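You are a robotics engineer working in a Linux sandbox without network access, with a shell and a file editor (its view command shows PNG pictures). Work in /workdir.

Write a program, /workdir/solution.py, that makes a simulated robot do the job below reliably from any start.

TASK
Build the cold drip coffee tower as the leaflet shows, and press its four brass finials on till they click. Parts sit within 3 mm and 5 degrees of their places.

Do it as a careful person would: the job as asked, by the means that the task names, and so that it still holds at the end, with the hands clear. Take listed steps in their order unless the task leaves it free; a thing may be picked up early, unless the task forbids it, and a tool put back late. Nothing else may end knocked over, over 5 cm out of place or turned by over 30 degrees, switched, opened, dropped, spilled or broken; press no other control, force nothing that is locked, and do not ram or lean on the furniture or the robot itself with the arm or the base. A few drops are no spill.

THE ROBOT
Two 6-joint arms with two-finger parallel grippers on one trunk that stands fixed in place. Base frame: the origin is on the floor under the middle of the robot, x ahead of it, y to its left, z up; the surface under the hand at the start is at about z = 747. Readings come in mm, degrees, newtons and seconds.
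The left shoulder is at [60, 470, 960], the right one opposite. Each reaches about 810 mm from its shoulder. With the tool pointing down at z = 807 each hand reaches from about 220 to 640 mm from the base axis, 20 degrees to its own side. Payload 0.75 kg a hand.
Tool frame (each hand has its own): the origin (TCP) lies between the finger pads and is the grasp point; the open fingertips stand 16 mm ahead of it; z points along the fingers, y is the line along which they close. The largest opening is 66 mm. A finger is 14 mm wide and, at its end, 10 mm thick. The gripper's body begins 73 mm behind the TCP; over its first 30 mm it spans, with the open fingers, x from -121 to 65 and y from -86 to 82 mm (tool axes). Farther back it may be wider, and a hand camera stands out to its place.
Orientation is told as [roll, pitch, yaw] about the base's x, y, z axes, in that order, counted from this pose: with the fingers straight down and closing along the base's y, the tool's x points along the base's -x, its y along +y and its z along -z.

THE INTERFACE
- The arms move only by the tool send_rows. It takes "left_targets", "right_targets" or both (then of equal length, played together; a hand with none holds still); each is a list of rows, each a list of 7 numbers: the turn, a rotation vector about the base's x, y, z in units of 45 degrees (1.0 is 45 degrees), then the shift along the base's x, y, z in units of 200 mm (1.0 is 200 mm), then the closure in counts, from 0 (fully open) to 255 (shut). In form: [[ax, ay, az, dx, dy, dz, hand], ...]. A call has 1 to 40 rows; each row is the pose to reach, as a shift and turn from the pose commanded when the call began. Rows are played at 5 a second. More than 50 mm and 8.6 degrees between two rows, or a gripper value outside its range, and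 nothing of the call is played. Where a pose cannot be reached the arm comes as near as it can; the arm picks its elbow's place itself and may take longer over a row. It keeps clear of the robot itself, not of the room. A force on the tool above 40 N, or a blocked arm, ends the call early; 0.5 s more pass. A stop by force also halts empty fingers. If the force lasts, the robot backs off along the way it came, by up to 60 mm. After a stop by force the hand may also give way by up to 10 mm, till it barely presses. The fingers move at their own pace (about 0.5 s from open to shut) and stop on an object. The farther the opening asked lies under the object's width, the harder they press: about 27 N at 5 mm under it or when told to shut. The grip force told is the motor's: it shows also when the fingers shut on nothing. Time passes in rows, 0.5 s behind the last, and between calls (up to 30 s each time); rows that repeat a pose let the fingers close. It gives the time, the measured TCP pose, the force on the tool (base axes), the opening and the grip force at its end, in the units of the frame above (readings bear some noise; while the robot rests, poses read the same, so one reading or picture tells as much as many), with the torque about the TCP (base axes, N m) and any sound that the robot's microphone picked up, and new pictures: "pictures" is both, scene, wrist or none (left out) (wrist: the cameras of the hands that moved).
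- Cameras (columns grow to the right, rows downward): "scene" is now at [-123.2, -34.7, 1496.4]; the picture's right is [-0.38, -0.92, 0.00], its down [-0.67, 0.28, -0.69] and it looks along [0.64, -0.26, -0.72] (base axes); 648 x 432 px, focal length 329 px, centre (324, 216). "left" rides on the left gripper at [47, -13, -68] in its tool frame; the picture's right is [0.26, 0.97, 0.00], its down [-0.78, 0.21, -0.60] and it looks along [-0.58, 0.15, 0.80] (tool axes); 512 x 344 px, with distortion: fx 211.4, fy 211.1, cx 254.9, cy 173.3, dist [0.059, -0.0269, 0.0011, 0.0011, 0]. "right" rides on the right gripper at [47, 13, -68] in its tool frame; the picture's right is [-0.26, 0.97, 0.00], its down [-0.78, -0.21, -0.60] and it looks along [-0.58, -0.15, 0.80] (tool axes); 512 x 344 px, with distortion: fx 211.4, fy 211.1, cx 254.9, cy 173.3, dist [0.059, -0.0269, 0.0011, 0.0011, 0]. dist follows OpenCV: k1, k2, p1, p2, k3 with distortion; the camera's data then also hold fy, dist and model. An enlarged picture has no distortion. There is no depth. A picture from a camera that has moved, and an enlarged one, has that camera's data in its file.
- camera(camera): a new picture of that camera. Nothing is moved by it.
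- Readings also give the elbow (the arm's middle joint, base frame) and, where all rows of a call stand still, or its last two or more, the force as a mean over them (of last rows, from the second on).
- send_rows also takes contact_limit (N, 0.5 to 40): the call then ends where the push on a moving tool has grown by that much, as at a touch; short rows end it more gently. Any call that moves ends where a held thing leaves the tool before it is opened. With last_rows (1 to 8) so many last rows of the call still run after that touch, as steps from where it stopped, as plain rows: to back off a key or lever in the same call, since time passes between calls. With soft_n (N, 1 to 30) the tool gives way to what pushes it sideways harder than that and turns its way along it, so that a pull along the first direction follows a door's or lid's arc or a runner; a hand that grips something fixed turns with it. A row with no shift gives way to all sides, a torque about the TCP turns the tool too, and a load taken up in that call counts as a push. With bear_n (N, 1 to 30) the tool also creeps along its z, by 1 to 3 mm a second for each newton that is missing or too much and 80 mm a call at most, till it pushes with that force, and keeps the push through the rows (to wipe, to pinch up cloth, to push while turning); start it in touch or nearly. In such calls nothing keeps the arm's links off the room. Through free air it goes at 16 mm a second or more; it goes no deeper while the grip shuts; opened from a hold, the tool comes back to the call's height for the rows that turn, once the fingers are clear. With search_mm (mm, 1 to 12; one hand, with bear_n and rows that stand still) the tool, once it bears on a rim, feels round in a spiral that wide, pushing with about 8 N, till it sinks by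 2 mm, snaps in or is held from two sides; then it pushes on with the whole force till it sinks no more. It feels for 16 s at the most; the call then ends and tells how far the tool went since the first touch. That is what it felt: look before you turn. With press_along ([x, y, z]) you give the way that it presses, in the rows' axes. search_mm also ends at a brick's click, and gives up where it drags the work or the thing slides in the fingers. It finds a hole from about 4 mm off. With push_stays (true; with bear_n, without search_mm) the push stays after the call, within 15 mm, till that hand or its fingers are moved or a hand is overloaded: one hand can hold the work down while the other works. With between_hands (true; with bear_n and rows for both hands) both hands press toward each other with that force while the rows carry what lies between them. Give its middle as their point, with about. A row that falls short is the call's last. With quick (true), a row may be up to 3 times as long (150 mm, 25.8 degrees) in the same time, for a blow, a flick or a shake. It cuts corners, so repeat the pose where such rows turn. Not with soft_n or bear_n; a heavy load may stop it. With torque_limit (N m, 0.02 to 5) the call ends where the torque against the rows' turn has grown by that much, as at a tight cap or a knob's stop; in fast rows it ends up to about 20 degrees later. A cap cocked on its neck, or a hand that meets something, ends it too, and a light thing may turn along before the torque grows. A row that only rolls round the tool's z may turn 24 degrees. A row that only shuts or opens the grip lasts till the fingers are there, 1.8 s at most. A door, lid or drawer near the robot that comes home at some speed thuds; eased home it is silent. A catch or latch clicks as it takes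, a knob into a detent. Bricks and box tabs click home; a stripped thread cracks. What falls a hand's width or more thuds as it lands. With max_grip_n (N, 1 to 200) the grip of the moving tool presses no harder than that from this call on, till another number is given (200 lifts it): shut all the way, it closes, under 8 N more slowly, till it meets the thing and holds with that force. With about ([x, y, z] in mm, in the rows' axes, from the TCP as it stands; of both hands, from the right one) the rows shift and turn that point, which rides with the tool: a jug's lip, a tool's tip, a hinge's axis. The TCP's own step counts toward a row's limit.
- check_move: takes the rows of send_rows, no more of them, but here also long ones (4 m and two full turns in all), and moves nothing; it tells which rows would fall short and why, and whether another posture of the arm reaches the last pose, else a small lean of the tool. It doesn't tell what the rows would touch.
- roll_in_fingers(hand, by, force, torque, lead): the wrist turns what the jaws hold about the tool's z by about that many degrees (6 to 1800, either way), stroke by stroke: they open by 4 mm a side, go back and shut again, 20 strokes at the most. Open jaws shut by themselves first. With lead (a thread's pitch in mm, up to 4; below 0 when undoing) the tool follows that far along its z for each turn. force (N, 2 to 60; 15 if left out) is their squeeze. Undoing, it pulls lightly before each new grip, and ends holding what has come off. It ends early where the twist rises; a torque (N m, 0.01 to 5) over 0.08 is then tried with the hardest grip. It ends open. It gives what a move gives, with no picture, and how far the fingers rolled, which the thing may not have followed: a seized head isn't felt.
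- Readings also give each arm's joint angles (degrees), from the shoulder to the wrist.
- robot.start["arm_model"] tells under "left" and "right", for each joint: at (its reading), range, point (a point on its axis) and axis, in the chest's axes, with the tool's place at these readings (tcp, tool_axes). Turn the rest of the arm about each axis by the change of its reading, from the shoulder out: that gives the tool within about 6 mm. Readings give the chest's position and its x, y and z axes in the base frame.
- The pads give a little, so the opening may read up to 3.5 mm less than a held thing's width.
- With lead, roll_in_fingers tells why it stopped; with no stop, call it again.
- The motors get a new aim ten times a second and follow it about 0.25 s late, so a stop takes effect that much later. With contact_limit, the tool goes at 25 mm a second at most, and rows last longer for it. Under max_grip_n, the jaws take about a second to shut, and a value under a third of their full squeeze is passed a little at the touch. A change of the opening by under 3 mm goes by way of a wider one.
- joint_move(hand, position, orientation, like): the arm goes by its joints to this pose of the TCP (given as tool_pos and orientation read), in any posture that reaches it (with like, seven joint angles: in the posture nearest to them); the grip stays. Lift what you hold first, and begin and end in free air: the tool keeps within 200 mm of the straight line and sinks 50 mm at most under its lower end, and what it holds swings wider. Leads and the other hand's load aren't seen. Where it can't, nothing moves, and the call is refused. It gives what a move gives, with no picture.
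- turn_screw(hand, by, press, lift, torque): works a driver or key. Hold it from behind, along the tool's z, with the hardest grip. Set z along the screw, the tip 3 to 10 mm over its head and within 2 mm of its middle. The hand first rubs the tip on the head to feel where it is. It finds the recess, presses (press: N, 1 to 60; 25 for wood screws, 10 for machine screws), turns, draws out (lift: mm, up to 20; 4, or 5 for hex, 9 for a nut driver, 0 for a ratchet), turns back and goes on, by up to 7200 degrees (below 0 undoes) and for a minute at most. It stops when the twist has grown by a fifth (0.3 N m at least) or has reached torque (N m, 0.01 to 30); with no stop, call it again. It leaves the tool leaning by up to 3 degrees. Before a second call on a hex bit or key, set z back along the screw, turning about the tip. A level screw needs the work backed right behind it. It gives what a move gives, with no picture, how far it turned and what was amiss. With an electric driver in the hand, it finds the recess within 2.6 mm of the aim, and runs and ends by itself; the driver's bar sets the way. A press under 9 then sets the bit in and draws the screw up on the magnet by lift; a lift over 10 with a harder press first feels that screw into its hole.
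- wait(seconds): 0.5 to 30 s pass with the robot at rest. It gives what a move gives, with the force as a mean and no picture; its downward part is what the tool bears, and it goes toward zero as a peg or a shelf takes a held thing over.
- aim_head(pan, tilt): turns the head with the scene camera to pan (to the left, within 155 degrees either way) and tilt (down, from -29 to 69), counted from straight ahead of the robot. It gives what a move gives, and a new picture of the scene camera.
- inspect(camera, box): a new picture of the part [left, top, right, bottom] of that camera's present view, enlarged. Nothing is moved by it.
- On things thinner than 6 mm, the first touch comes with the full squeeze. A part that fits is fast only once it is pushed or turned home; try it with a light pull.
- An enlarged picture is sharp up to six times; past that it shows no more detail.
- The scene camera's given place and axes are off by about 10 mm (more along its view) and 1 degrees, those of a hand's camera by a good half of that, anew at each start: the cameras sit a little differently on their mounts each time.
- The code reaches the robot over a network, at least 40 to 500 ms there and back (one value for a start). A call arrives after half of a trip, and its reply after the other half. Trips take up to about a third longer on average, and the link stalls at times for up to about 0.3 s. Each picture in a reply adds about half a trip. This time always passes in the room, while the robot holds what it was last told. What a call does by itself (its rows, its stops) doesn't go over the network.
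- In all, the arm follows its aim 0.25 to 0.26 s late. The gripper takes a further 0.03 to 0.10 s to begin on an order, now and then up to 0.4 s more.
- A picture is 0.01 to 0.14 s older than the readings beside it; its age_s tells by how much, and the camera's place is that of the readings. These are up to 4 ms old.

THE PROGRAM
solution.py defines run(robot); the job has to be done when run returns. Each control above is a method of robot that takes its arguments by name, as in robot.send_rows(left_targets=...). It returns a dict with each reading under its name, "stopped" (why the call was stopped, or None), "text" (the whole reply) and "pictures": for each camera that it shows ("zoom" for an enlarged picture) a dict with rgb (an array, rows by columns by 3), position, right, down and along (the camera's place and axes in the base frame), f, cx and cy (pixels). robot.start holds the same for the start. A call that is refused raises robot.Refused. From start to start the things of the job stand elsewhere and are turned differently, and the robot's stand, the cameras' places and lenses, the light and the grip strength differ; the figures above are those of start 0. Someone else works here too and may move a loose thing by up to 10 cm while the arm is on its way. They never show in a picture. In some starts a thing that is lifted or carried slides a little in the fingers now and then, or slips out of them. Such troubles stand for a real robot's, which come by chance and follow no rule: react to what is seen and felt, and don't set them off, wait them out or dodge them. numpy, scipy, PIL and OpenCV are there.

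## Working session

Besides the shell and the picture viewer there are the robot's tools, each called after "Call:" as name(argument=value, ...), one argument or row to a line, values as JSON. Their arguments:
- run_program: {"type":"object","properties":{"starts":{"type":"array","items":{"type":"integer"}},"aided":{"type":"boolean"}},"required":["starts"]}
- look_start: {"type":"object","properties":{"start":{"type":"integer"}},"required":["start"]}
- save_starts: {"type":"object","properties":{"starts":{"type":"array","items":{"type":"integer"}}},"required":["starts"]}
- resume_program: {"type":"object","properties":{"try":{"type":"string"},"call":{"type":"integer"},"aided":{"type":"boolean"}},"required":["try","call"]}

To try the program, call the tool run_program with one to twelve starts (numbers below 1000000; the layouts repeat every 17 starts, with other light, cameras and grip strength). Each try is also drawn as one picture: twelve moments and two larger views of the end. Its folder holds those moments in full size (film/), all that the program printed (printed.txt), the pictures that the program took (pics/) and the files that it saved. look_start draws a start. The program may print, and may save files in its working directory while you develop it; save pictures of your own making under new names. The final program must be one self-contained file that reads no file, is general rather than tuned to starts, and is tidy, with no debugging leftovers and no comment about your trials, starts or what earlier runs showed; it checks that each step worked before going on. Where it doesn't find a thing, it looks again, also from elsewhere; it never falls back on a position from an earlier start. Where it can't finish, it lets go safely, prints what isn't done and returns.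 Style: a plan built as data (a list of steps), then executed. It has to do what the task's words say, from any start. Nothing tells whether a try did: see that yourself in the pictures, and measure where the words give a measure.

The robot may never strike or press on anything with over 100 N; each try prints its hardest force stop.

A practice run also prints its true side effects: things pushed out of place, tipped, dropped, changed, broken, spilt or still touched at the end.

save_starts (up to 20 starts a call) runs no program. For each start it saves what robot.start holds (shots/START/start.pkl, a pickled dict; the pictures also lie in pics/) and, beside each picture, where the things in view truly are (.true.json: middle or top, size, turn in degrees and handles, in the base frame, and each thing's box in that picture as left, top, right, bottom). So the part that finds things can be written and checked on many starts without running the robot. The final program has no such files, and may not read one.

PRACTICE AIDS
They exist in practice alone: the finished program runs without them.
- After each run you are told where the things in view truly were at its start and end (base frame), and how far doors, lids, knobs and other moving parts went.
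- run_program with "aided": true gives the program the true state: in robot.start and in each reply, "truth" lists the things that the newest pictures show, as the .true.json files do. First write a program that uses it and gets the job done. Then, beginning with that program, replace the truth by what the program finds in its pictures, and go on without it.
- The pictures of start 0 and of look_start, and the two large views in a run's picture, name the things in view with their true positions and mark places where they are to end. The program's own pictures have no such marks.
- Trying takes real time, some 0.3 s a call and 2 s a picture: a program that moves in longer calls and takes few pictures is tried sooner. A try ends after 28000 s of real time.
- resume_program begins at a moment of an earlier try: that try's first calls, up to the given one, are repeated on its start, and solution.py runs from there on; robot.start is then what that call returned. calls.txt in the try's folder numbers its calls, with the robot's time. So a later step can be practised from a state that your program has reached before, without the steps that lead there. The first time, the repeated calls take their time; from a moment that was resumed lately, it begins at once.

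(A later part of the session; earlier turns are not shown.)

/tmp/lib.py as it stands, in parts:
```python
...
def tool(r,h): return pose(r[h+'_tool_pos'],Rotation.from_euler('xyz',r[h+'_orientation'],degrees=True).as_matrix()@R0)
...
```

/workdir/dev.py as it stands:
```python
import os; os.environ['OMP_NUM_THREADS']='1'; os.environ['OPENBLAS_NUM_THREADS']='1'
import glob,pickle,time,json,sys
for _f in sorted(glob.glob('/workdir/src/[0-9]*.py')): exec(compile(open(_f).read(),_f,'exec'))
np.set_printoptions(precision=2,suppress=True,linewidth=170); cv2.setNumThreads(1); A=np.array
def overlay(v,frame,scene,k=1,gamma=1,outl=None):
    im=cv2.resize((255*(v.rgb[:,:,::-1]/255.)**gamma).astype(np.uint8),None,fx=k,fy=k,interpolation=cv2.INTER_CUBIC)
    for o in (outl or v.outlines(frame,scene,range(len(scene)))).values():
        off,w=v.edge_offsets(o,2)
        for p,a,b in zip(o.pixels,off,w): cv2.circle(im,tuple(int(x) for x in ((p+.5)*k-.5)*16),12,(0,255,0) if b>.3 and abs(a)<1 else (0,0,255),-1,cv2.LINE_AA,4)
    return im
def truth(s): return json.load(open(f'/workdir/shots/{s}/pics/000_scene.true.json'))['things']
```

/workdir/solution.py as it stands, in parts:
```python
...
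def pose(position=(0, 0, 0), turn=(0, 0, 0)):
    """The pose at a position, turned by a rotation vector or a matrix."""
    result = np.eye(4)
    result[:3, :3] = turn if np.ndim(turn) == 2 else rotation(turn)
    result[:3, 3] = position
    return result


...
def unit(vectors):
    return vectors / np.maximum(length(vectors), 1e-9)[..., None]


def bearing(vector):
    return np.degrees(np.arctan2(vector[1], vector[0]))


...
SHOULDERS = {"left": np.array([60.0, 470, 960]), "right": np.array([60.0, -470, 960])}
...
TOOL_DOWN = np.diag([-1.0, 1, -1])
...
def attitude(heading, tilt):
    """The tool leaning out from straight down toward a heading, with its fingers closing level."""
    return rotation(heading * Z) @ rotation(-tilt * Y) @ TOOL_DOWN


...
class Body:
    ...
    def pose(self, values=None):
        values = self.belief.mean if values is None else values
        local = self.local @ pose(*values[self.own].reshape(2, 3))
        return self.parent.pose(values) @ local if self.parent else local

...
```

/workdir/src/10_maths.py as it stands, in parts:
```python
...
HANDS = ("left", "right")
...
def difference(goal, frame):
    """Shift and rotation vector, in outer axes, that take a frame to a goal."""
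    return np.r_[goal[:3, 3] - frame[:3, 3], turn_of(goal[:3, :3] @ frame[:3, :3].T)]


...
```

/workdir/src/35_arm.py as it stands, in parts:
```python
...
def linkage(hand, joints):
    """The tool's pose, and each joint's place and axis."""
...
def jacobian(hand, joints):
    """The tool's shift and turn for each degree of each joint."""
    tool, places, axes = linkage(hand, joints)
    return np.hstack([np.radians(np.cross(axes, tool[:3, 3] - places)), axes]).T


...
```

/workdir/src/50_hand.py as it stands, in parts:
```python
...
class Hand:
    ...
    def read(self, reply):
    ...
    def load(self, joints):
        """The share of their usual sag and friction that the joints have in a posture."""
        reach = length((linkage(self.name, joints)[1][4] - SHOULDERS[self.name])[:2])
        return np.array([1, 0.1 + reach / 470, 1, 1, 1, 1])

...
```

```bash
cd /workdir; cat > /tmp/f.py <<'E'
exec(open('/workdir/dev.py').read())
D=pickle.load(open('runs/014_start26/moves.pkl','rb'))
np.set_printoptions(precision=2,suppress=True,linewidth=200,floatmode='fixed',sign=' ')
for d in [d for d in D if d['hand']=='right'][36:84]:
    c=d['cs'][-1]; J=jacobian('right',d['q']); tau=np.degrees(J[:3].T@d['F'])/1000+J[3:].T@A(d['T'])
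    want=d['path'][-1]-d['q0'] if d['path'] is not None else c*0
    print(d['n'],int(bool(d['free'])),'want',want[:5],'miss',(d['q']-d['q0']-want)[:5],'c-q',(c-d['q'])[:5],'tau',tau[:5])
E
python3 /tmp/f.py
```

```text
81 0 want [-0.11  0.93 -0.00 -0.00 -0.67] miss [ 0.05 -0.56 -0.70  0.08  0.93] c-q [-0.23  0.17  0.04  0.01 -1.02] tau [ 0.48 -2.86  3.42  0.05  4.63]
82 0 want [-0.05  0.56  0.70 -0.08 -0.93] miss [ 0.02 -0.70 -0.39  0.08  0.60] c-q [-0.20  0.31 -0.01  0.02 -0.68] tau [  0.10 -10.67  -6.55  -0.07  -1.34]
83 0 want [ 0.00  0.00  0.00 -0.00  0.00] miss [-0.01  0.00 -0.03  0.00  0.07] c-q [ 0.01 -1.77 -0.63  0.10  0.00] tau [ 0.06 -0.13  1.15 -0.04  1.06]
88 1 want [ 0.00 -3.79 -5.59  0.08  9.38] miss [ 0.01 -0.24  0.45 -0.05 -0.46] c-q [ 0.00 -2.90 -1.38  0.14  0.68] tau [ 0.09  2.74  1.24 -0.02 -0.23]
91 1 want [-37.85 -18.67  28.84  14.43 -28.29] miss [ 0.04  0.02 -0.07  0.06 -0.02] c-q [-0.22 -2.74 -0.38  0.20 -0.00] tau [-0.02 -0.38 -3.99  0.23 -2.60]
93 1 want [ 0.02  1.23  2.81  1.01 -4.00] miss [-0.04 -0.11 -0.28 -0.29  0.29] c-q [ 0.04 -0.21 -0.14  0.53 -0.31] tau [-0.02 -2.61 -2.06  0.12 -0.52]
95 1 want [ 0.06 -0.05  0.46  0.16 -0.40] miss [-0.04  0.00  0.02  0.73  0.04] c-q [ 0.24 -2.70 -0.33 -0.38 -0.18] tau [-0.23  0.32 -3.35  0.12 -2.26]
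96 1 want [ 0.04  0.01 -0.02 -0.73 -0.05] miss [ 0.12 -0.04 -0.02 -0.45 -0.01] c-q [ 0.09 -1.45 -1.05  0.35 -0.14] tau [-0.29  2.42  2.79 -0.15  1.32]
97 1 want [-0.12  3.98  3.07  3.18 -6.73] miss [-0.06  0.09 -0.38  0.10  0.29] c-q [-0.15 -0.37  0.06  0.11 -0.44] tau [-0.03 -2.75 -1.98  0.10 -0.44]
99 1 want [ 0.07  0.17  0.47  0.05 -0.61] miss [-0.06 -0.09  0.09 -0.04 -0.08] c-q [ 0.23 -0.22 -0.26  0.16 -0.18] tau [-0.30 -2.36 -1.90  0.04 -0.53]
100 0 want [ 0.00  0.00  0.00  0.00  0.00] miss [ 0.02  0.03  0.01  0.20  0.04] c-q [-0.01 -1.51 -0.62 -0.09  0.02] tau [-0.23  0.13 -0.70 -0.03 -0.33]
102 0 want [ 0.00 -4.71 -3.82 -3.24  8.23] miss [ 0.04 -0.01  0.29 -0.01 -0.06] c-q [-0.03 -2.69 -1.32  0.08  0.40] tau [-0.04  3.57  1.85 -0.08  0.13]
104 1 want [ 37.25  16.44 -27.36 -17.47   8.05] miss [-0.11  0.14 -0.14  0.10  0.39] c-q [ 0.12 -0.44 -0.06 -0.03 -0.62] tau [ 0.10 -1.45 -0.31  0.05  0.42]
108 1 want [-0.03  0.88  0.90  0.16 -1.70] miss [-0.07 -0.14  0.23  0.38 -0.28] c-q [-0.11 -0.22 -0.37 -0.23 -0.11] tau [ 0.58 -1.81 -0.94  0.05 -0.03]
109 1 want [ 0.07  0.16 -0.25 -0.39  0.29] miss [ 0.02  0.23 -0.51  0.17  0.58] c-q [ 0.18 -0.54 -0.53 -0.19 -0.24] tau [-0.70  2.28  4.37 -0.03  3.02]
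110 1 want [-0.02 -0.23  0.50 -0.18 -0.57] miss [-0.04  0.16  0.00  0.05  0.05] c-q [-0.11 -3.20 -0.18 -0.13 -0.39] tau [ 0.39 -0.10 -3.63  0.02 -3.18]
111 1 want [ 0.04 -0.15 -0.01 -0.05 -0.05] miss [ 0.09  0.04  0.14  0.07 -0.19] c-q [ 0.11 -3.14 -0.64 -0.13 -0.17] tau [-0.41  2.20 -0.22 -0.02 -1.05]
112 1 want [-0.09 -0.03 -0.14 -0.07  0.19] miss [-0.04  0.02 -0.17 -0.05  0.27] c-q [-0.10 -3.14 -0.67 -0.05 -0.12] tau [-0.54  3.40  2.05 -0.04  0.45]
113 1 want [ 0.04 -0.02  0.16  0.05 -0.26] miss [ 0.11 -0.07  0.31 -0.27 -0.16] c-q [ 0.06 -3.06 -0.47  0.22 -0.15] tau [ 0.17 -0.12 -3.83 -0.03 -3.27]
114 1 want [-0.11  0.07 -0.32  0.27  0.16] miss [ 0.04 -0.07  0.45 -0.08 -0.25] c-q [-0.19 -0.34 -1.26  0.06  0.31] tau [ 0.25  0.55  1.74 -0.00  1.32]
115 1 want [-0.04  0.07 -0.45  0.08  0.25] miss [ 0.02 -0.07  0.44 -0.07 -0.26] c-q [-0.18 -0.32 -1.43  0.09  0.42] tau [ 0.51  0.93  2.74  0.15  2.05]
119 0 want [-0.03  1.54  1.13  0.00 -2.53] miss [ 0.03 -0.23 -0.07 -0.24  0.14] c-q [-0.06 -0.13 -0.32  0.23 -0.33] tau [-0.04 -2.87 -0.73  0.01  0.60]
120 0 want [ 0.00  0.00  0.00 -0.00  0.00] miss [-0.04  0.01  0.03  0.15 -0.12] c-q [ 0.01 -1.73 -0.80 -0.16  0.16] tau [ 0.43 -0.91 -2.10 -0.01 -1.47]
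125 1 want [-0.00 -2.77 -8.83  0.62 11.58] miss [-0.01 -0.11  0.12 -0.08 -0.10] c-q [-0.02 -2.98 -1.28  0.13  0.37] tau [ 0.07  3.61  2.01  0.07  0.30]
128 1 want [-32.80 -12.01  21.47  15.31   0.42] miss [-0.18  0.01 -0.23  0.15  0.05] c-q [ 0.01 -2.85 -0.17 -0.08  0.01] tau [-0.68 -0.28 -4.17  0.05 -3.44]
130 1 want [ 0.16  1.03  3.27  0.63 -4.17] miss [-0.14 -0.11  0.05  0.14 -0.03] c-q [ 0.28 -0.22 -0.35 -0.12 -0.15] tau [-0.42 -2.03 -1.50 -0.07 -0.31]
131 1 want [ 0.14  0.12 -0.08 -0.15  0.04] miss [-0.07  0.08 -0.06  0.11 -0.01] c-q [ 0.27 -0.37 -1.13 -0.20  0.32] tau [ 0.01  0.97  3.51 -0.20  2.42]
133 1 want [ 0.03  3.24  3.79  1.66 -6.73] miss [-0.01  0.16 -0.50 -0.06  0.21] c-q [ 0.08 -0.47  0.18  0.01 -0.38] tau [ 0.64 -2.41 -1.78  0.23 -0.34]
135 1 want [ 0.06  0.08  0.61 -0.02 -0.60] miss [-0.05 -0.01  0.03  0.13 -0.18] c-q [ 0.27 -0.37 -0.15 -0.20 -0.07] tau [-0.04 -1.83 -1.47  0.06 -0.35]
136 0 want [ 0.00  0.00  0.00  0.00  0.00] miss [ 0.01  0.02  0.01 -0.02 -0.14] c-q [ 0.08 -1.63 -0.63 -0.06  0.20] tau [-0.17  0.40  0.13 -0.06  0.02]
138 0 want [ 0.00 -3.97 -4.70 -1.91  8.42] miss [-0.02  0.14 -0.28 -0.25  0.36] c-q [ 0.11 -2.99 -0.83  0.12 -0.05] tau [-0.01  3.19  1.49 -0.11 -0.12]
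140 1 want [ 39.39   3.09  -2.62 -13.50  -3.66] miss [ 0.14 -0.34  0.34 -0.21  0.10] c-q [-0.05 -0.05 -0.48  0.13 -0.28] tau [-0.62 -2.58 -1.86 -0.11 -0.45]
144 1 want [-0.17  1.30  0.75  0.12 -1.92] miss [ 0.04  0.03  0.07 -0.12  0.09] c-q [-0.11 -0.27 -0.34  0.09 -0.31] tau [ 0.35 -1.93 -1.60 -0.01 -0.48]
145 1 want [-0.04 -0.03 -0.06  0.12 -0.10] miss [-0.12  0.07 -0.74  0.37  0.09] c-q [ 0.04 -2.94 -0.42 -0.35 -0.34] tau [ 0.30  3.91  2.61  0.03  0.64]
146 1 want [ 0.12 -0.08  0.74 -0.37 -0.09] miss [ 0.01 -0.04 -0.01 -0.03 -0.09] c-q [ 0.24 -2.86 -0.22 -0.12 -0.20] tau [-0.42 -0.35 -4.03 -0.04 -2.90]
147 1 want [-0.01  0.04  0.02  0.04  0.09] miss [ 0.05  0.07 -0.06 -0.17  0.26] c-q [ 0.05 -0.33 -0.53  0.03  0.02] tau [-0.01  0.79  2.68 -0.06  1.71]
148 1 want [-0.05 -0.07  0.06  0.17 -0.26] miss [ 0.04 -0.12  0.46 -0.28 -0.43] c-q [-0.07 -2.77 -0.70  0.16  0.14] tau [ 0.40  0.27 -3.47  0.13 -2.68]
149 1 want [-0.04  0.12 -0.46  0.28  0.43] miss [ 0.04 -0.15  0.47 -0.19 -0.42] c-q [-0.09 -0.13 -1.48  0.18  0.65] tau [-0.08 -0.36  0.24  0.01  0.22]
153 1 want [-0.03  0.30 -0.56  0.21  0.38] miss [ 0.02 -0.27  0.56 -0.21 -0.40] c-q [-0.09  0.05 -1.77  0.27  0.80] tau [-0.05  0.16  1.66  0.07  1.21]
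154 1 want [-0.02  0.27 -0.56  0.21  0.40] miss [ 0.01 -0.11  0.06  0.33  0.11] c-q [-0.08  0.00 -1.46 -0.18  0.45] tau [ 0.54  1.66  4.03  0.08  2.50]
155 1 want [-0.01  0.11 -0.05 -0.33 -0.11] miss [-0.02  0.15 -0.42 -0.18  0.08] c-q [ 0.10 -0.22 -1.01  0.08 -0.11] tau [-0.97  1.28  3.90 -0.17  2.60]
156 1 want [ 0.02 -0.15  0.42  0.18 -0.08] miss [ 0.03 -0.02  0.16  0.25 -0.13] c-q [ 0.20 -2.78 -0.65 -0.22  0.06] tau [-0.53  0.93 -2.59 -0.08 -2.33]
157 1 want [-0.03  0.01 -0.15 -0.25  0.12] miss [-0.09 -0.07  0.15  0.14  0.08] c-q [ 0.01 -1.39 -1.42 -0.20  0.44] tau [ 0.09  1.63  2.18 -0.02  1.07]
158 1 want [ 0.09  0.06 -0.14 -0.14 -0.08] miss [-0.00  0.01 -0.32 -0.26 -0.10] c-q [ 0.24 -0.13 -1.02  0.15  0.07] tau [-1.04  0.06  2.13 -0.18  1.82]
159 1 want [ 0.00 -0.01  0.32  0.26  0.10] miss [ 0.04  0.03  0.15 -0.29 -0.09] c-q [ 0.05 -1.49 -0.69  0.24  0.59] tau [ 0.29 -0.23 -1.41  0.01 -1.18]
160 1 want [-0.04 -0.03 -0.15  0.29  0.09] miss [ 0.00 -0.16  0.20  0.13 -0.00] c-q [-0.05 -2.63 -1.43 -0.06  0.54] tau [ 0.57  1.70 -1.11  0.12 -1.40]
161 0 want [-0.00  1.67  1.40 -0.18 -3.11] miss [ 0.07  0.00 -0.46 -0.20  0.34] c-q [ 0.02 -0.11 -0.16  0.22 -0.31] tau [-0.59 -3.71 -2.11 -0.09 -0.23]
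162 0 want [ 0.00  0.00  0.00 -0.00  0.00] miss [ 0.01  0.03 -0.13  0.00  0.09] c-q [ 0.09 -1.45 -0.83  0.01  0.19] tau [-0.46  1.65  2.29 -0.02  1.34]
```

```bash
cd /workdir; cat > /tmp/f.py <<'E'
exec(open('/workdir/dev.py').read())
np.set_printoptions(precision=2,suppress=True,linewidth=200,floatmode='fixed',sign=' ')
def feats(h,q,w,j):
    _,P,Ax=linkage(h,q); tool=linkage(h,q)[0]
    lev=lambda p:np.cross(p-P[j],-Z)@Ax[j]/300
    a,b,c=lev(P[2]),lev(P[4]),lev(tool[:3,3])
    return [1,w]+({0:[],1:[a,b,c,w*b],2:[b,c],3:[c],4:[c],5:[]}[j])
for s in (17,22,26,19):
  for h in HANDS:
    D=[d for d in pickle.load(open(f'runs/014_start{s}/moves.pkl','rb')) if d['hand']==h and d['free']]
    if len(D)<40: continue
    R=np.full((len(D),6),np.nan); out=[]
    for j in range(6):
        X_,y,I=[],[],[]
        for i,d in enumerate(D):
            P=np.vstack([d['q0'],d['path']]); last=P[-1,j]-P[-2,j]; mv=d['q'][j]-d['q0'][j]
            if abs(mv)>.12 and mv*last>0 and (len(P)==2 or abs(last)>.05):
                X_.append(feats(h,d['q'],np.sign(mv),j)); y.append(d['cs'][-1][j]-d['q'][j]); I.append(i)
        X_,y=A(X_),A(y); co=np.linalg.solve(X_.T@X_+.01*np.eye(X_.shape[1]),X_.T@y); R[I,j]=y-X_@co; out.append(f"j{j} n{len(y)} {co} sd{R[I,j].std():.2f}")
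    print(s,h,'\n  '.join(out))
    import numpy.ma as ma; M=ma.masked_invalid(R); C=ma.corrcoef(M.T); print(' corr12 %.2f 24 %.2f 14 %.2f 35 %.2f 03 %.2f'%(C[1,2],C[2,4],C[1,4],C[3,5],C[0,3]))
    print(' auto',[A([ma.corrcoef(M[k:,j],M[:-k,j])[0,1] for j in range(6)]) for k in (1,3)])
E
python3 /tmp/f.py
```

```text
17 right j0 n33 [ 0.04  0.15] sd0.19
  j1 n72 [ 0.13  0.46  0.11 -1.40  0.25  0.46] sd0.18
  j2 n73 [-0.04  0.45  0.61 -0.70] sd0.35
  j3 n73 [-0.06  0.01 -1.64] sd0.19
  j4 n86 [-0.20  0.10  0.47] sd0.25
  j5 n60 [ 0.05  0.02] sd0.32
 corr12 -0.91 24 -0.79 14 0.43 35 -0.64 03 -0.48
 auto [array([-0.56,  0.55,  0.54,  0.28,  0.41, -0.28]), array([-0.84,  0.37,  0.21,  0.03, -0.00, -0.14])]
22 right j0 n30 [-0.11  0.07] sd0.17
  j1 n71 [-0.20  0.33 -0.30 -1.20  0.48  0.51] sd0.22
  j2 n74 [ 0.45  0.33  0.24 -0.96] sd0.43
  j3 n66 [-0.02  0.08 -1.30] sd0.43
  j4 n77 [-0.12  0.18  0.17] sd0.33
  j5 n70 [ 0.03  0.05] sd0.39
 corr12 -0.93 24 -0.89 14 0.62 35 -1.08 03 0.69
 auto [array([ 0.01,  0.14,  0.06,  0.33,  0.04,  0.30]), array([ 0.12, -0.11, -0.21,  0.10, -0.21,  0.03])]
26 right j0 n32 [ 0.07  0.16] sd0.16
  j1 n75 [-0.22  0.58 -0.23 -0.88  0.18  0.40] sd0.18
  j2 n85 [ 0.57  0.27 -1.16 -0.01] sd0.27
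  j3 n66 [-0.00  0.09 -0.85] sd0.25
  j4 n80 [ 0.05  0.14 -0.28] sd0.23
  j5 n70 [ 0.10  0.08] sd0.36
 corr12 -0.61 24 -0.80 14 0.37 35 -0.79 03 -0.32
 auto [array([ 0.07,  0.23,  0.04,  0.09,  0.03,  0.10]), array([ 0.86,  0.22,  0.32,  0.26,  0.14,  0.25])]
19 right j0 n20 [ 0.08  0.14] sd0.14
  j1 n42 [ 0.16  0.37 -0.12 -0.55 -0.37  0.48] sd0.14
  j2 n54 [-1.00  0.28 -0.36  0.88] sd0.34
  j3 n46 [-0.15  0.09 -1.84] sd0.32
  j4 n54 [ 0.07  0.16 -0.86] sd0.22
  j5 n39 [ 0.18  0.19] sd0.39
 corr12 -0.86 24 -0.76 14 0.69 35 -0.92 03 -0.42
 auto [array([ 0.25,  0.06, -0.13, -0.25,  0.03, -0.41]), array([-0.48, -0.06, -0.02, -0.15,  0.12,  0.14])]
```

```bash
cd /workdir; cat exp/e7.py | head -40; cat > /tmp/g.py <<'E'
exec(open('/workdir/dev.py').read())
np.set_printoptions(precision=2,suppress=True,linewidth=200,floatmode='fixed',sign=' ')
for s in (17,26):
    D=[d for d in pickle.load(open(f'runs/014_start{s}/moves.pkl','rb')) if d['hand']=='right']
    for d in D[8:]:
        mv=d['q'][0]-d['q0'][0]
        if abs(mv)>.06:
            st=difference(linkage('right',d['cs'][-1])[0],d['c0'])
            print(d['n'],'%+.2f'%mv,'%+.2f'%(d['cs'][-1][0]-d['q'][0]-.13*np.sign(mv)),end=' | ')
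    print('\n')
E
python3 /tmp/g.py
```

```text
import pickle
def tool(r,h): return pose(r[h+'_tool_pos'],Rotation.from_euler('xyz',r[h+'_orientation'],degrees=True).as_matrix()@TOOL_DOWN)
class Sv:
    def __init__(s,robot,h):
        s.r=robot; s.h=h; s.last=robot.start; s.C=tool(s.last,h); s.g=0; s.log=[]
        s.f=np.array([.13,1.,.45,.17,.22,.18]); s.s=np.array([0,-.8,-.3,0,-.3,0])
    def q(s): return joints_for(s.h,tool(s.last,s.h))
    def jm(s,T):
        s.last=s.r.joint_move(hand=s.h,position=[float(x) for x in T[:3,3]],orientation=[float(x) for x in Rotation.from_matrix(T[:3,:3]@TOOL_DOWN).as_euler('xyz',degrees=True)]); s.C=T; s.log.append(('jm',T,s.last)); print(s.last['text'].split('\n')[0][:200],s.last['t'],difference(tool(s.last,s.h),T).round(1))
    def send(s,cs,tag='',**k):
        Ts=[linkage(s.h,c)[0] for c in cs]; rows=[[*map(float,d[3:]/45),*map(float,d[:3]/200),s.g] for d in (difference(T,s.C) for T in Ts)]
        s.last=s.r.send_rows(**{s.h+'_targets':rows},**k); s.C=Ts[-1]; s.log.append((tag,cs[-1],s.q(),s.last))
def run(robot):
    np.set_printoptions(precision=2,suppress=True,linewidth=160)
    a=Sv(robot,'right'); h='right'
    P=np.array([480,-150,1000.]); T=pose(P,attitude(bearing(P-SHOULDERS[h]),55)); a.jm(T); q0=joints_for(h,T); print(q0)
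    def test(name,d,n,hold,**k):
        o=[]; t0=a.last['t']
        for i in range(10):
            sg=1 if i%2 else -1; c=a.C
            rows=[[0,0,0,0,0,sg*d/200*f,0] for f in list(np.arange(1,n+1)/n)+[1]*hold]
            a.last=robot.send_rows(right_targets=[[float(x) for x in r] for r in rows],**k); o.append(a.q()-q0)
        o=np.array(o); print(name,'%.1fs'%((a.last['t']-t0)/10),o[:,3],o.std(0))
    test('zero',0,1,1); test('.002',.002,1,1); test('.02',.02,1,1); test('.3',.3,1,1); test('1mm 10 rows',1,10,0); test('1mm hold10',1,1,10); test('.3 1row',.3,1,0)
    test('cl',.3,1,1,contact_limit=30); test('soft',.3,1,1,soft_n=30); test('quick',.3,1,1,quick=True); test('5mm',5,1,1);test('tl',.3,1,1,torque_limit=5)
48 -0.18 +0.27 | 50 +0.06 +0.11 | 51 +0.07 +0.07 | 54 +0.14 -0.27 | 56 +68.19 -0.11 | 60 +0.61 -0.12 | 61 -0.19 -0.09 | 79 -47.77 -0.01 | 81 +0.18 -0.03 | 86 -0.13 +0.03 | 91 +48.35 +0.12 | 95 +0.10 +0.23 | 96 +0.20 +0.12 | 97 +0.13 +0.00 | 99 -0.14 +0.02 | 100 +0.08 +0.04 | 102 -0.08 +0.04 | 106 +0.07 +0.08 | 113 +0.07 -0.16 | 116 -42.70 -0.05 | 130 +33.88 +0.12 | 134 +0.07 +0.19 | 138 +0.09 +0.14 | 140 -0.12 +0.10 | 141 +0.09 +0.13 | 143 +0.08 +0.07 | 144 -0.10 +0.07 | 145 +0.08 -0.09 | 146 +0.10 -0.15 | 154 -28.21 -0.19 | 156 -0.19 -0.07 | 162 -0.13 +0.04 | 163 +0.14 +0.04 | 168 +43.90 +0.10 | 172 +0.54 +0.03 | 173 -0.19 +0.12 | 174 +0.17 +0.05 | 184 -0.15 +0.16 | 185 +0.19 +0.03 | 191 +0.08 -0.12 | 194 -37.29 +0.01 | 196 -0.10 +0.05 | 200 +0.07 +0.05 | 205 -0.07 +0.06 | 210 +27.11 +0.36 | 214 +0.40 +0.15 | 225 +0.08 -0.10 | 228 +16.50 +0.14 | 230 +0.19 +0.17 | 234 +0.12 +0.07 | 240 -0.10 +0.06 | 241 +0.13 +0.07 | 244 +0.07 -0.15 | 246 -8.36 +0.10 | 250 +0.51 +0.18 | 268 -23.78 +0.08 | 270 -0.14 +0.08 | 274 +0.09 +0.11 | 277 -0.07 +0.09 | 280 +0.06 -0.09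 | 282 +15.88 +0.17 | 286 -0.22 +0.18 | 

44 +0.21 +0.16 | 46 +0.24 -0.04 | 47 -0.31 +0.08 | 50 +0.20 -0.05 | 57 +32.36 +0.12 | 61 +0.11 +0.20 | 63 +0.09 +0.22 | 64 +0.12 +0.13 | 65 -0.13 +0.03 | 66 +0.16 +0.10 | 67 -0.18 +0.08 | 68 +0.29 -0.03 | 73 -0.23 -0.03 | 79 -0.08 -0.02 | 80 +0.17 -0.04 | 81 -0.06 -0.10 | 91 -37.80 -0.09 | 96 +0.16 -0.04 | 97 -0.18 -0.02 | 104 +37.14 -0.01 | 108 -0.09 +0.02 | 109 +0.09 +0.05 | 111 +0.13 -0.02 | 112 -0.13 +0.03 | 113 +0.15 -0.07 | 114 -0.07 -0.06 | 128 -32.98 +0.14 | 131 +0.07 +0.14 | 140 +39.53 -0.18 | 144 -0.12 +0.02 | 145 -0.17 +0.17 | 146 +0.14 +0.11 | 157 -0.12 +0.14 | 158 +0.08 +0.11 | 161 +0.06 -0.11 | 170 -34.02 +0.04 | 178 -0.11 +0.13 | 179 +0.13 +0.05 | 185 +20.81 -0.09 | 209 -13.96 +0.11 | 211 +0.12 +0.09 | 222 +22.46 -0.07 | 233 +0.13 -0.04 | 234 -0.21 +0.12 | 236 +0.10 +0.09 | 245 -1.71 +0.08 | 280 -22.28 -0.10 | 282 -0.28 +0.03 | 293 +26.78 -0.00 | 297 +0.07 +0.09 | 298 +0.08 +0.02 | 
```

```bash
cd /workdir; cut -c1-200 runs/010_start0/printed.txt; cut -c1-160 runs/009_start0/printed.txt | head -30
```

```text
t: 2.6 2.6 [ 1.  -1.8 -1.6 -0.4  0.3 -0.1]
[ 37.3    7.23 109.64   0.     8.13  -0.  ]
zero 1.0s [1.49 1.25 1.28 1.17 1.08 1.14 1.07 1.02 1.08 1.01] [0.02 0.05 0.09 0.14 0.06 0.15]
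.002 1.0s [0.97 1.67 1.62 1.51 1.48 1.45 1.4  1.41 1.41 1.36] [0.02 0.05 0.03 0.18 0.05 0.2 ]
.02 1.0s [1.34 1.24 1.24 1.19 1.2  1.2  1.3  1.31 1.24 1.24] [0.01 0.03 0.02 0.05 0.04 0.05]
.3 1.0s [1.12 1.05 1.05 0.98 0.86 1.84 1.68 1.66 1.71 1.71] [0.01 0.02 0.02 0.36 0.06 0.37]
1mm 10 rows 2.6s [1.84 0.8  0.95 0.91 1.72 1.54 1.66 0.82 0.77 0.45] [0.03 0.04 0.05 0.46 0.07 0.48]
1mm hold10 2.8s [ 0.72  0.58  0.51  0.36  0.51  0.27 -0.15 -0.08 -0.08 -0.08] [0.05 0.04 0.05 0.31 0.06 0.33]
.3 1row 0.8s [-0.01 -0.01 -0.01 -0.01  0.92  0.97 -0.02  0.59  1.63  1.75] [0.03 0.01 0.04 0.67 0.03 0.7 ]
cl 1.0s [1.8  1.8  1.   1.   1.01 1.01 1.18 1.31 1.31 1.31] [0.01 0.02 0.01 0.29 0.02 0.29]
soft 1.0s [1.31 1.38 1.38 1.38 1.38 1.38 1.38 0.58 0.7  0.7 ] [0.01 0.01 0.01 0.33 0.02 0.36]
quick 1.0s [0.7  1.24 1.29 1.22 1.3  1.42 1.42 1.42 1.46 1.52] [0.01 0.01 0.03 0.22 0.06 0.24]
5mm 1.0s [ 1.73  1.54  0.88 -0.13  1.62  1.43  0.96  1.16  2.6   1.2 ] [0.03 0.02 0.05 0.66 0.23 0.7 ]
tl 1.0s [1.25 1.3  1.59 1.54 1.59 1.66 1.66 1.66 0.99 0.99] [0.03 0.01 0.02 0.26 0.02 0.28]
t: 2.0 2.0 [ 0.  -1.7 -1.6 -0.3  0.4 -0.2]
[6.95 1.14 3.17 2.13 2.45]
[1.9  0.44 1.34 0.75 0.18]
[1.23 1.13 1.77 1.85 0.37]
[1.59 0.6  1.06 3.16 1.56]
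[1.93 1.12 1.65 1.69 1.02]
[2.04 1.98 0.96 1.28 2.7 ]
[0.79 0.68 0.85 0.81 1.29]
[3.85 1.15 2.78 2.17 2.62]
t: 103.1 103.1 [-3.5  2.1 -6.8  0.   0.6  0.1]
[2.22 0.72 1.38 2.23 0.82]
[2.16 1.12 2.12 3.71 1.56]
[1.29 2.33 3.26 0.56 3.27]
[2.25 1.27 2.08 1.93 0.76]
[1.91 1.74 0.78 3.11 0.27]
[1.65 0.73 0.52 1.18 1.63]
[0.99 0.26 0.83 2.02 1.93]
[3.77 0.82 1.41 2.43 1.37]
```

```bash
cd /workdir; cat > exp/e9.py <<'E'
import pickle
def run(robot):
    h='right'; P=np.array([480,-20,980.]); T=pose(P,attitude(bearing(P-SHOULDERS[h]),35))
    r=robot.joint_move(hand='left',position=[230.,500,1030],orientation=[0.,0,0])
    r=robot.joint_move(hand=h,position=P.tolist(),orientation=Rotation.from_matrix(T[:3,:3]@TOOL_DOWN).as_euler('xyz',True).tolist())
    out=[]; C=P.copy(); rad=unit((P-SHOULDERS[h])*(1,1,0)); lat=np.cross(Z,rad)
    for name,d,n in (('lat+',lat*.5,16),('lat-',-lat*.5,16),('down',-Z*2,20),('rad+',rad*.5,16),('rad-',-rad*.5,16),('tiny',lat*.01,8)):
        for i in range(n):
            r=robot.send_rows(right_targets=[[0,0,0,*(d/200).tolist(),0]]*2); C=C+d
            out.append((name,C.copy(),r))
    pickle.dump((T,out),open('log.pkl','wb'))
E
cat src/[1-3]*.py exp/e9.py > solution.py
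```

```text
(no output)
```

Call:
run_program(
  starts=[22],
)

```text
start 22: the program ran to its end; ended at 113 s after 94 calls; force stops 0; side effects: none; picture: runs/015_start22/film.png
truly, at the start (base frame, mm): tower base middle [424.0, 62.0, 765.0], turned 36.0 degrees; long pillar middle [635.0, -50.0, 823.0], turned -85.0 degrees; short pillar middle [583.0, -55.0, 799.0], turned -85.0 degrees; long pillar middle [639.0, -100.0, 823.0], turned -85.0 degrees; short pillar middle [588.0, -105.0, 799.0], turned -85.0 degrees; long pillar middle [644.0, -150.0, 823.0], turned -85.0 degrees; short pillar middle [592.0, -154.0, 799.0], turned -85.0 degrees; long pillar middle [649.0, -200.0, 823.0], turned -85.0 degrees; short pillar middle [597.0, -204.0, 799.0], turned -85.0 degrees; square wooden plate middle [408.0, 306.0, 766.0], turned -89.0 degrees; square wooden plate middle [568.0, 310.0, 766.0], turned -89.0 degrees; small glass carafe middle [311.0, -323.0, 779.0], turned 59.0 degrees; coffee chamber middle [555.0, -319.0, 784.0], turned -176.0 degrees; white filter middle [347.0, -242.0, 770.0], turned -97.0 degrees; blue water jar middle [444.0, -206.0, 819.0], turned -95.0 degrees; wooden jar lid middle [316.0, -139.0, 760.0], turned -97.0 degrees
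truly, at the end (base frame, mm): tower base middle [424.0, 62.0, 765.0], turned 36.0 degrees; long pillar middle [635.0, -50.0, 823.0], turned -85.0 degrees; short pillar middle [583.0, -55.0, 799.0], turned -85.0 degrees; long pillar middle [639.0, -100.0, 823.0], turned -85.0 degrees; short pillar middle [588.0, -105.0, 799.0], turned -85.0 degrees; long pillar middle [644.0, -150.0, 823.0], turned -85.0 degrees; short pillar middle [592.0, -154.0, 799.0], turned -85.0 degrees; long pillar middle [649.0, -200.0, 823.0], turned -85.0 degrees; short pillar middle [597.0, -204.0, 799.0], turned -85.0 degrees; square wooden plate middle [408.0, 306.0, 766.0], turned -89.0 degrees; square wooden plate middle [568.0, 310.0, 766.0], turned -89.0 degrees; small glass carafe middle [311.0, -323.0, 779.0], turned 59.0 degrees; coffee chamber middle [555.0, -319.0, 784.0], turned -176.0 degrees; white filter middle [347.0, -242.0, 770.0], turned -97.0 degrees; blue water jar middle [444.0, -206.0, 819.0], turned -95.0 degrees; wooden jar lid middle [316.0, -139.0, 760.0], turned -97.0 degrees
```

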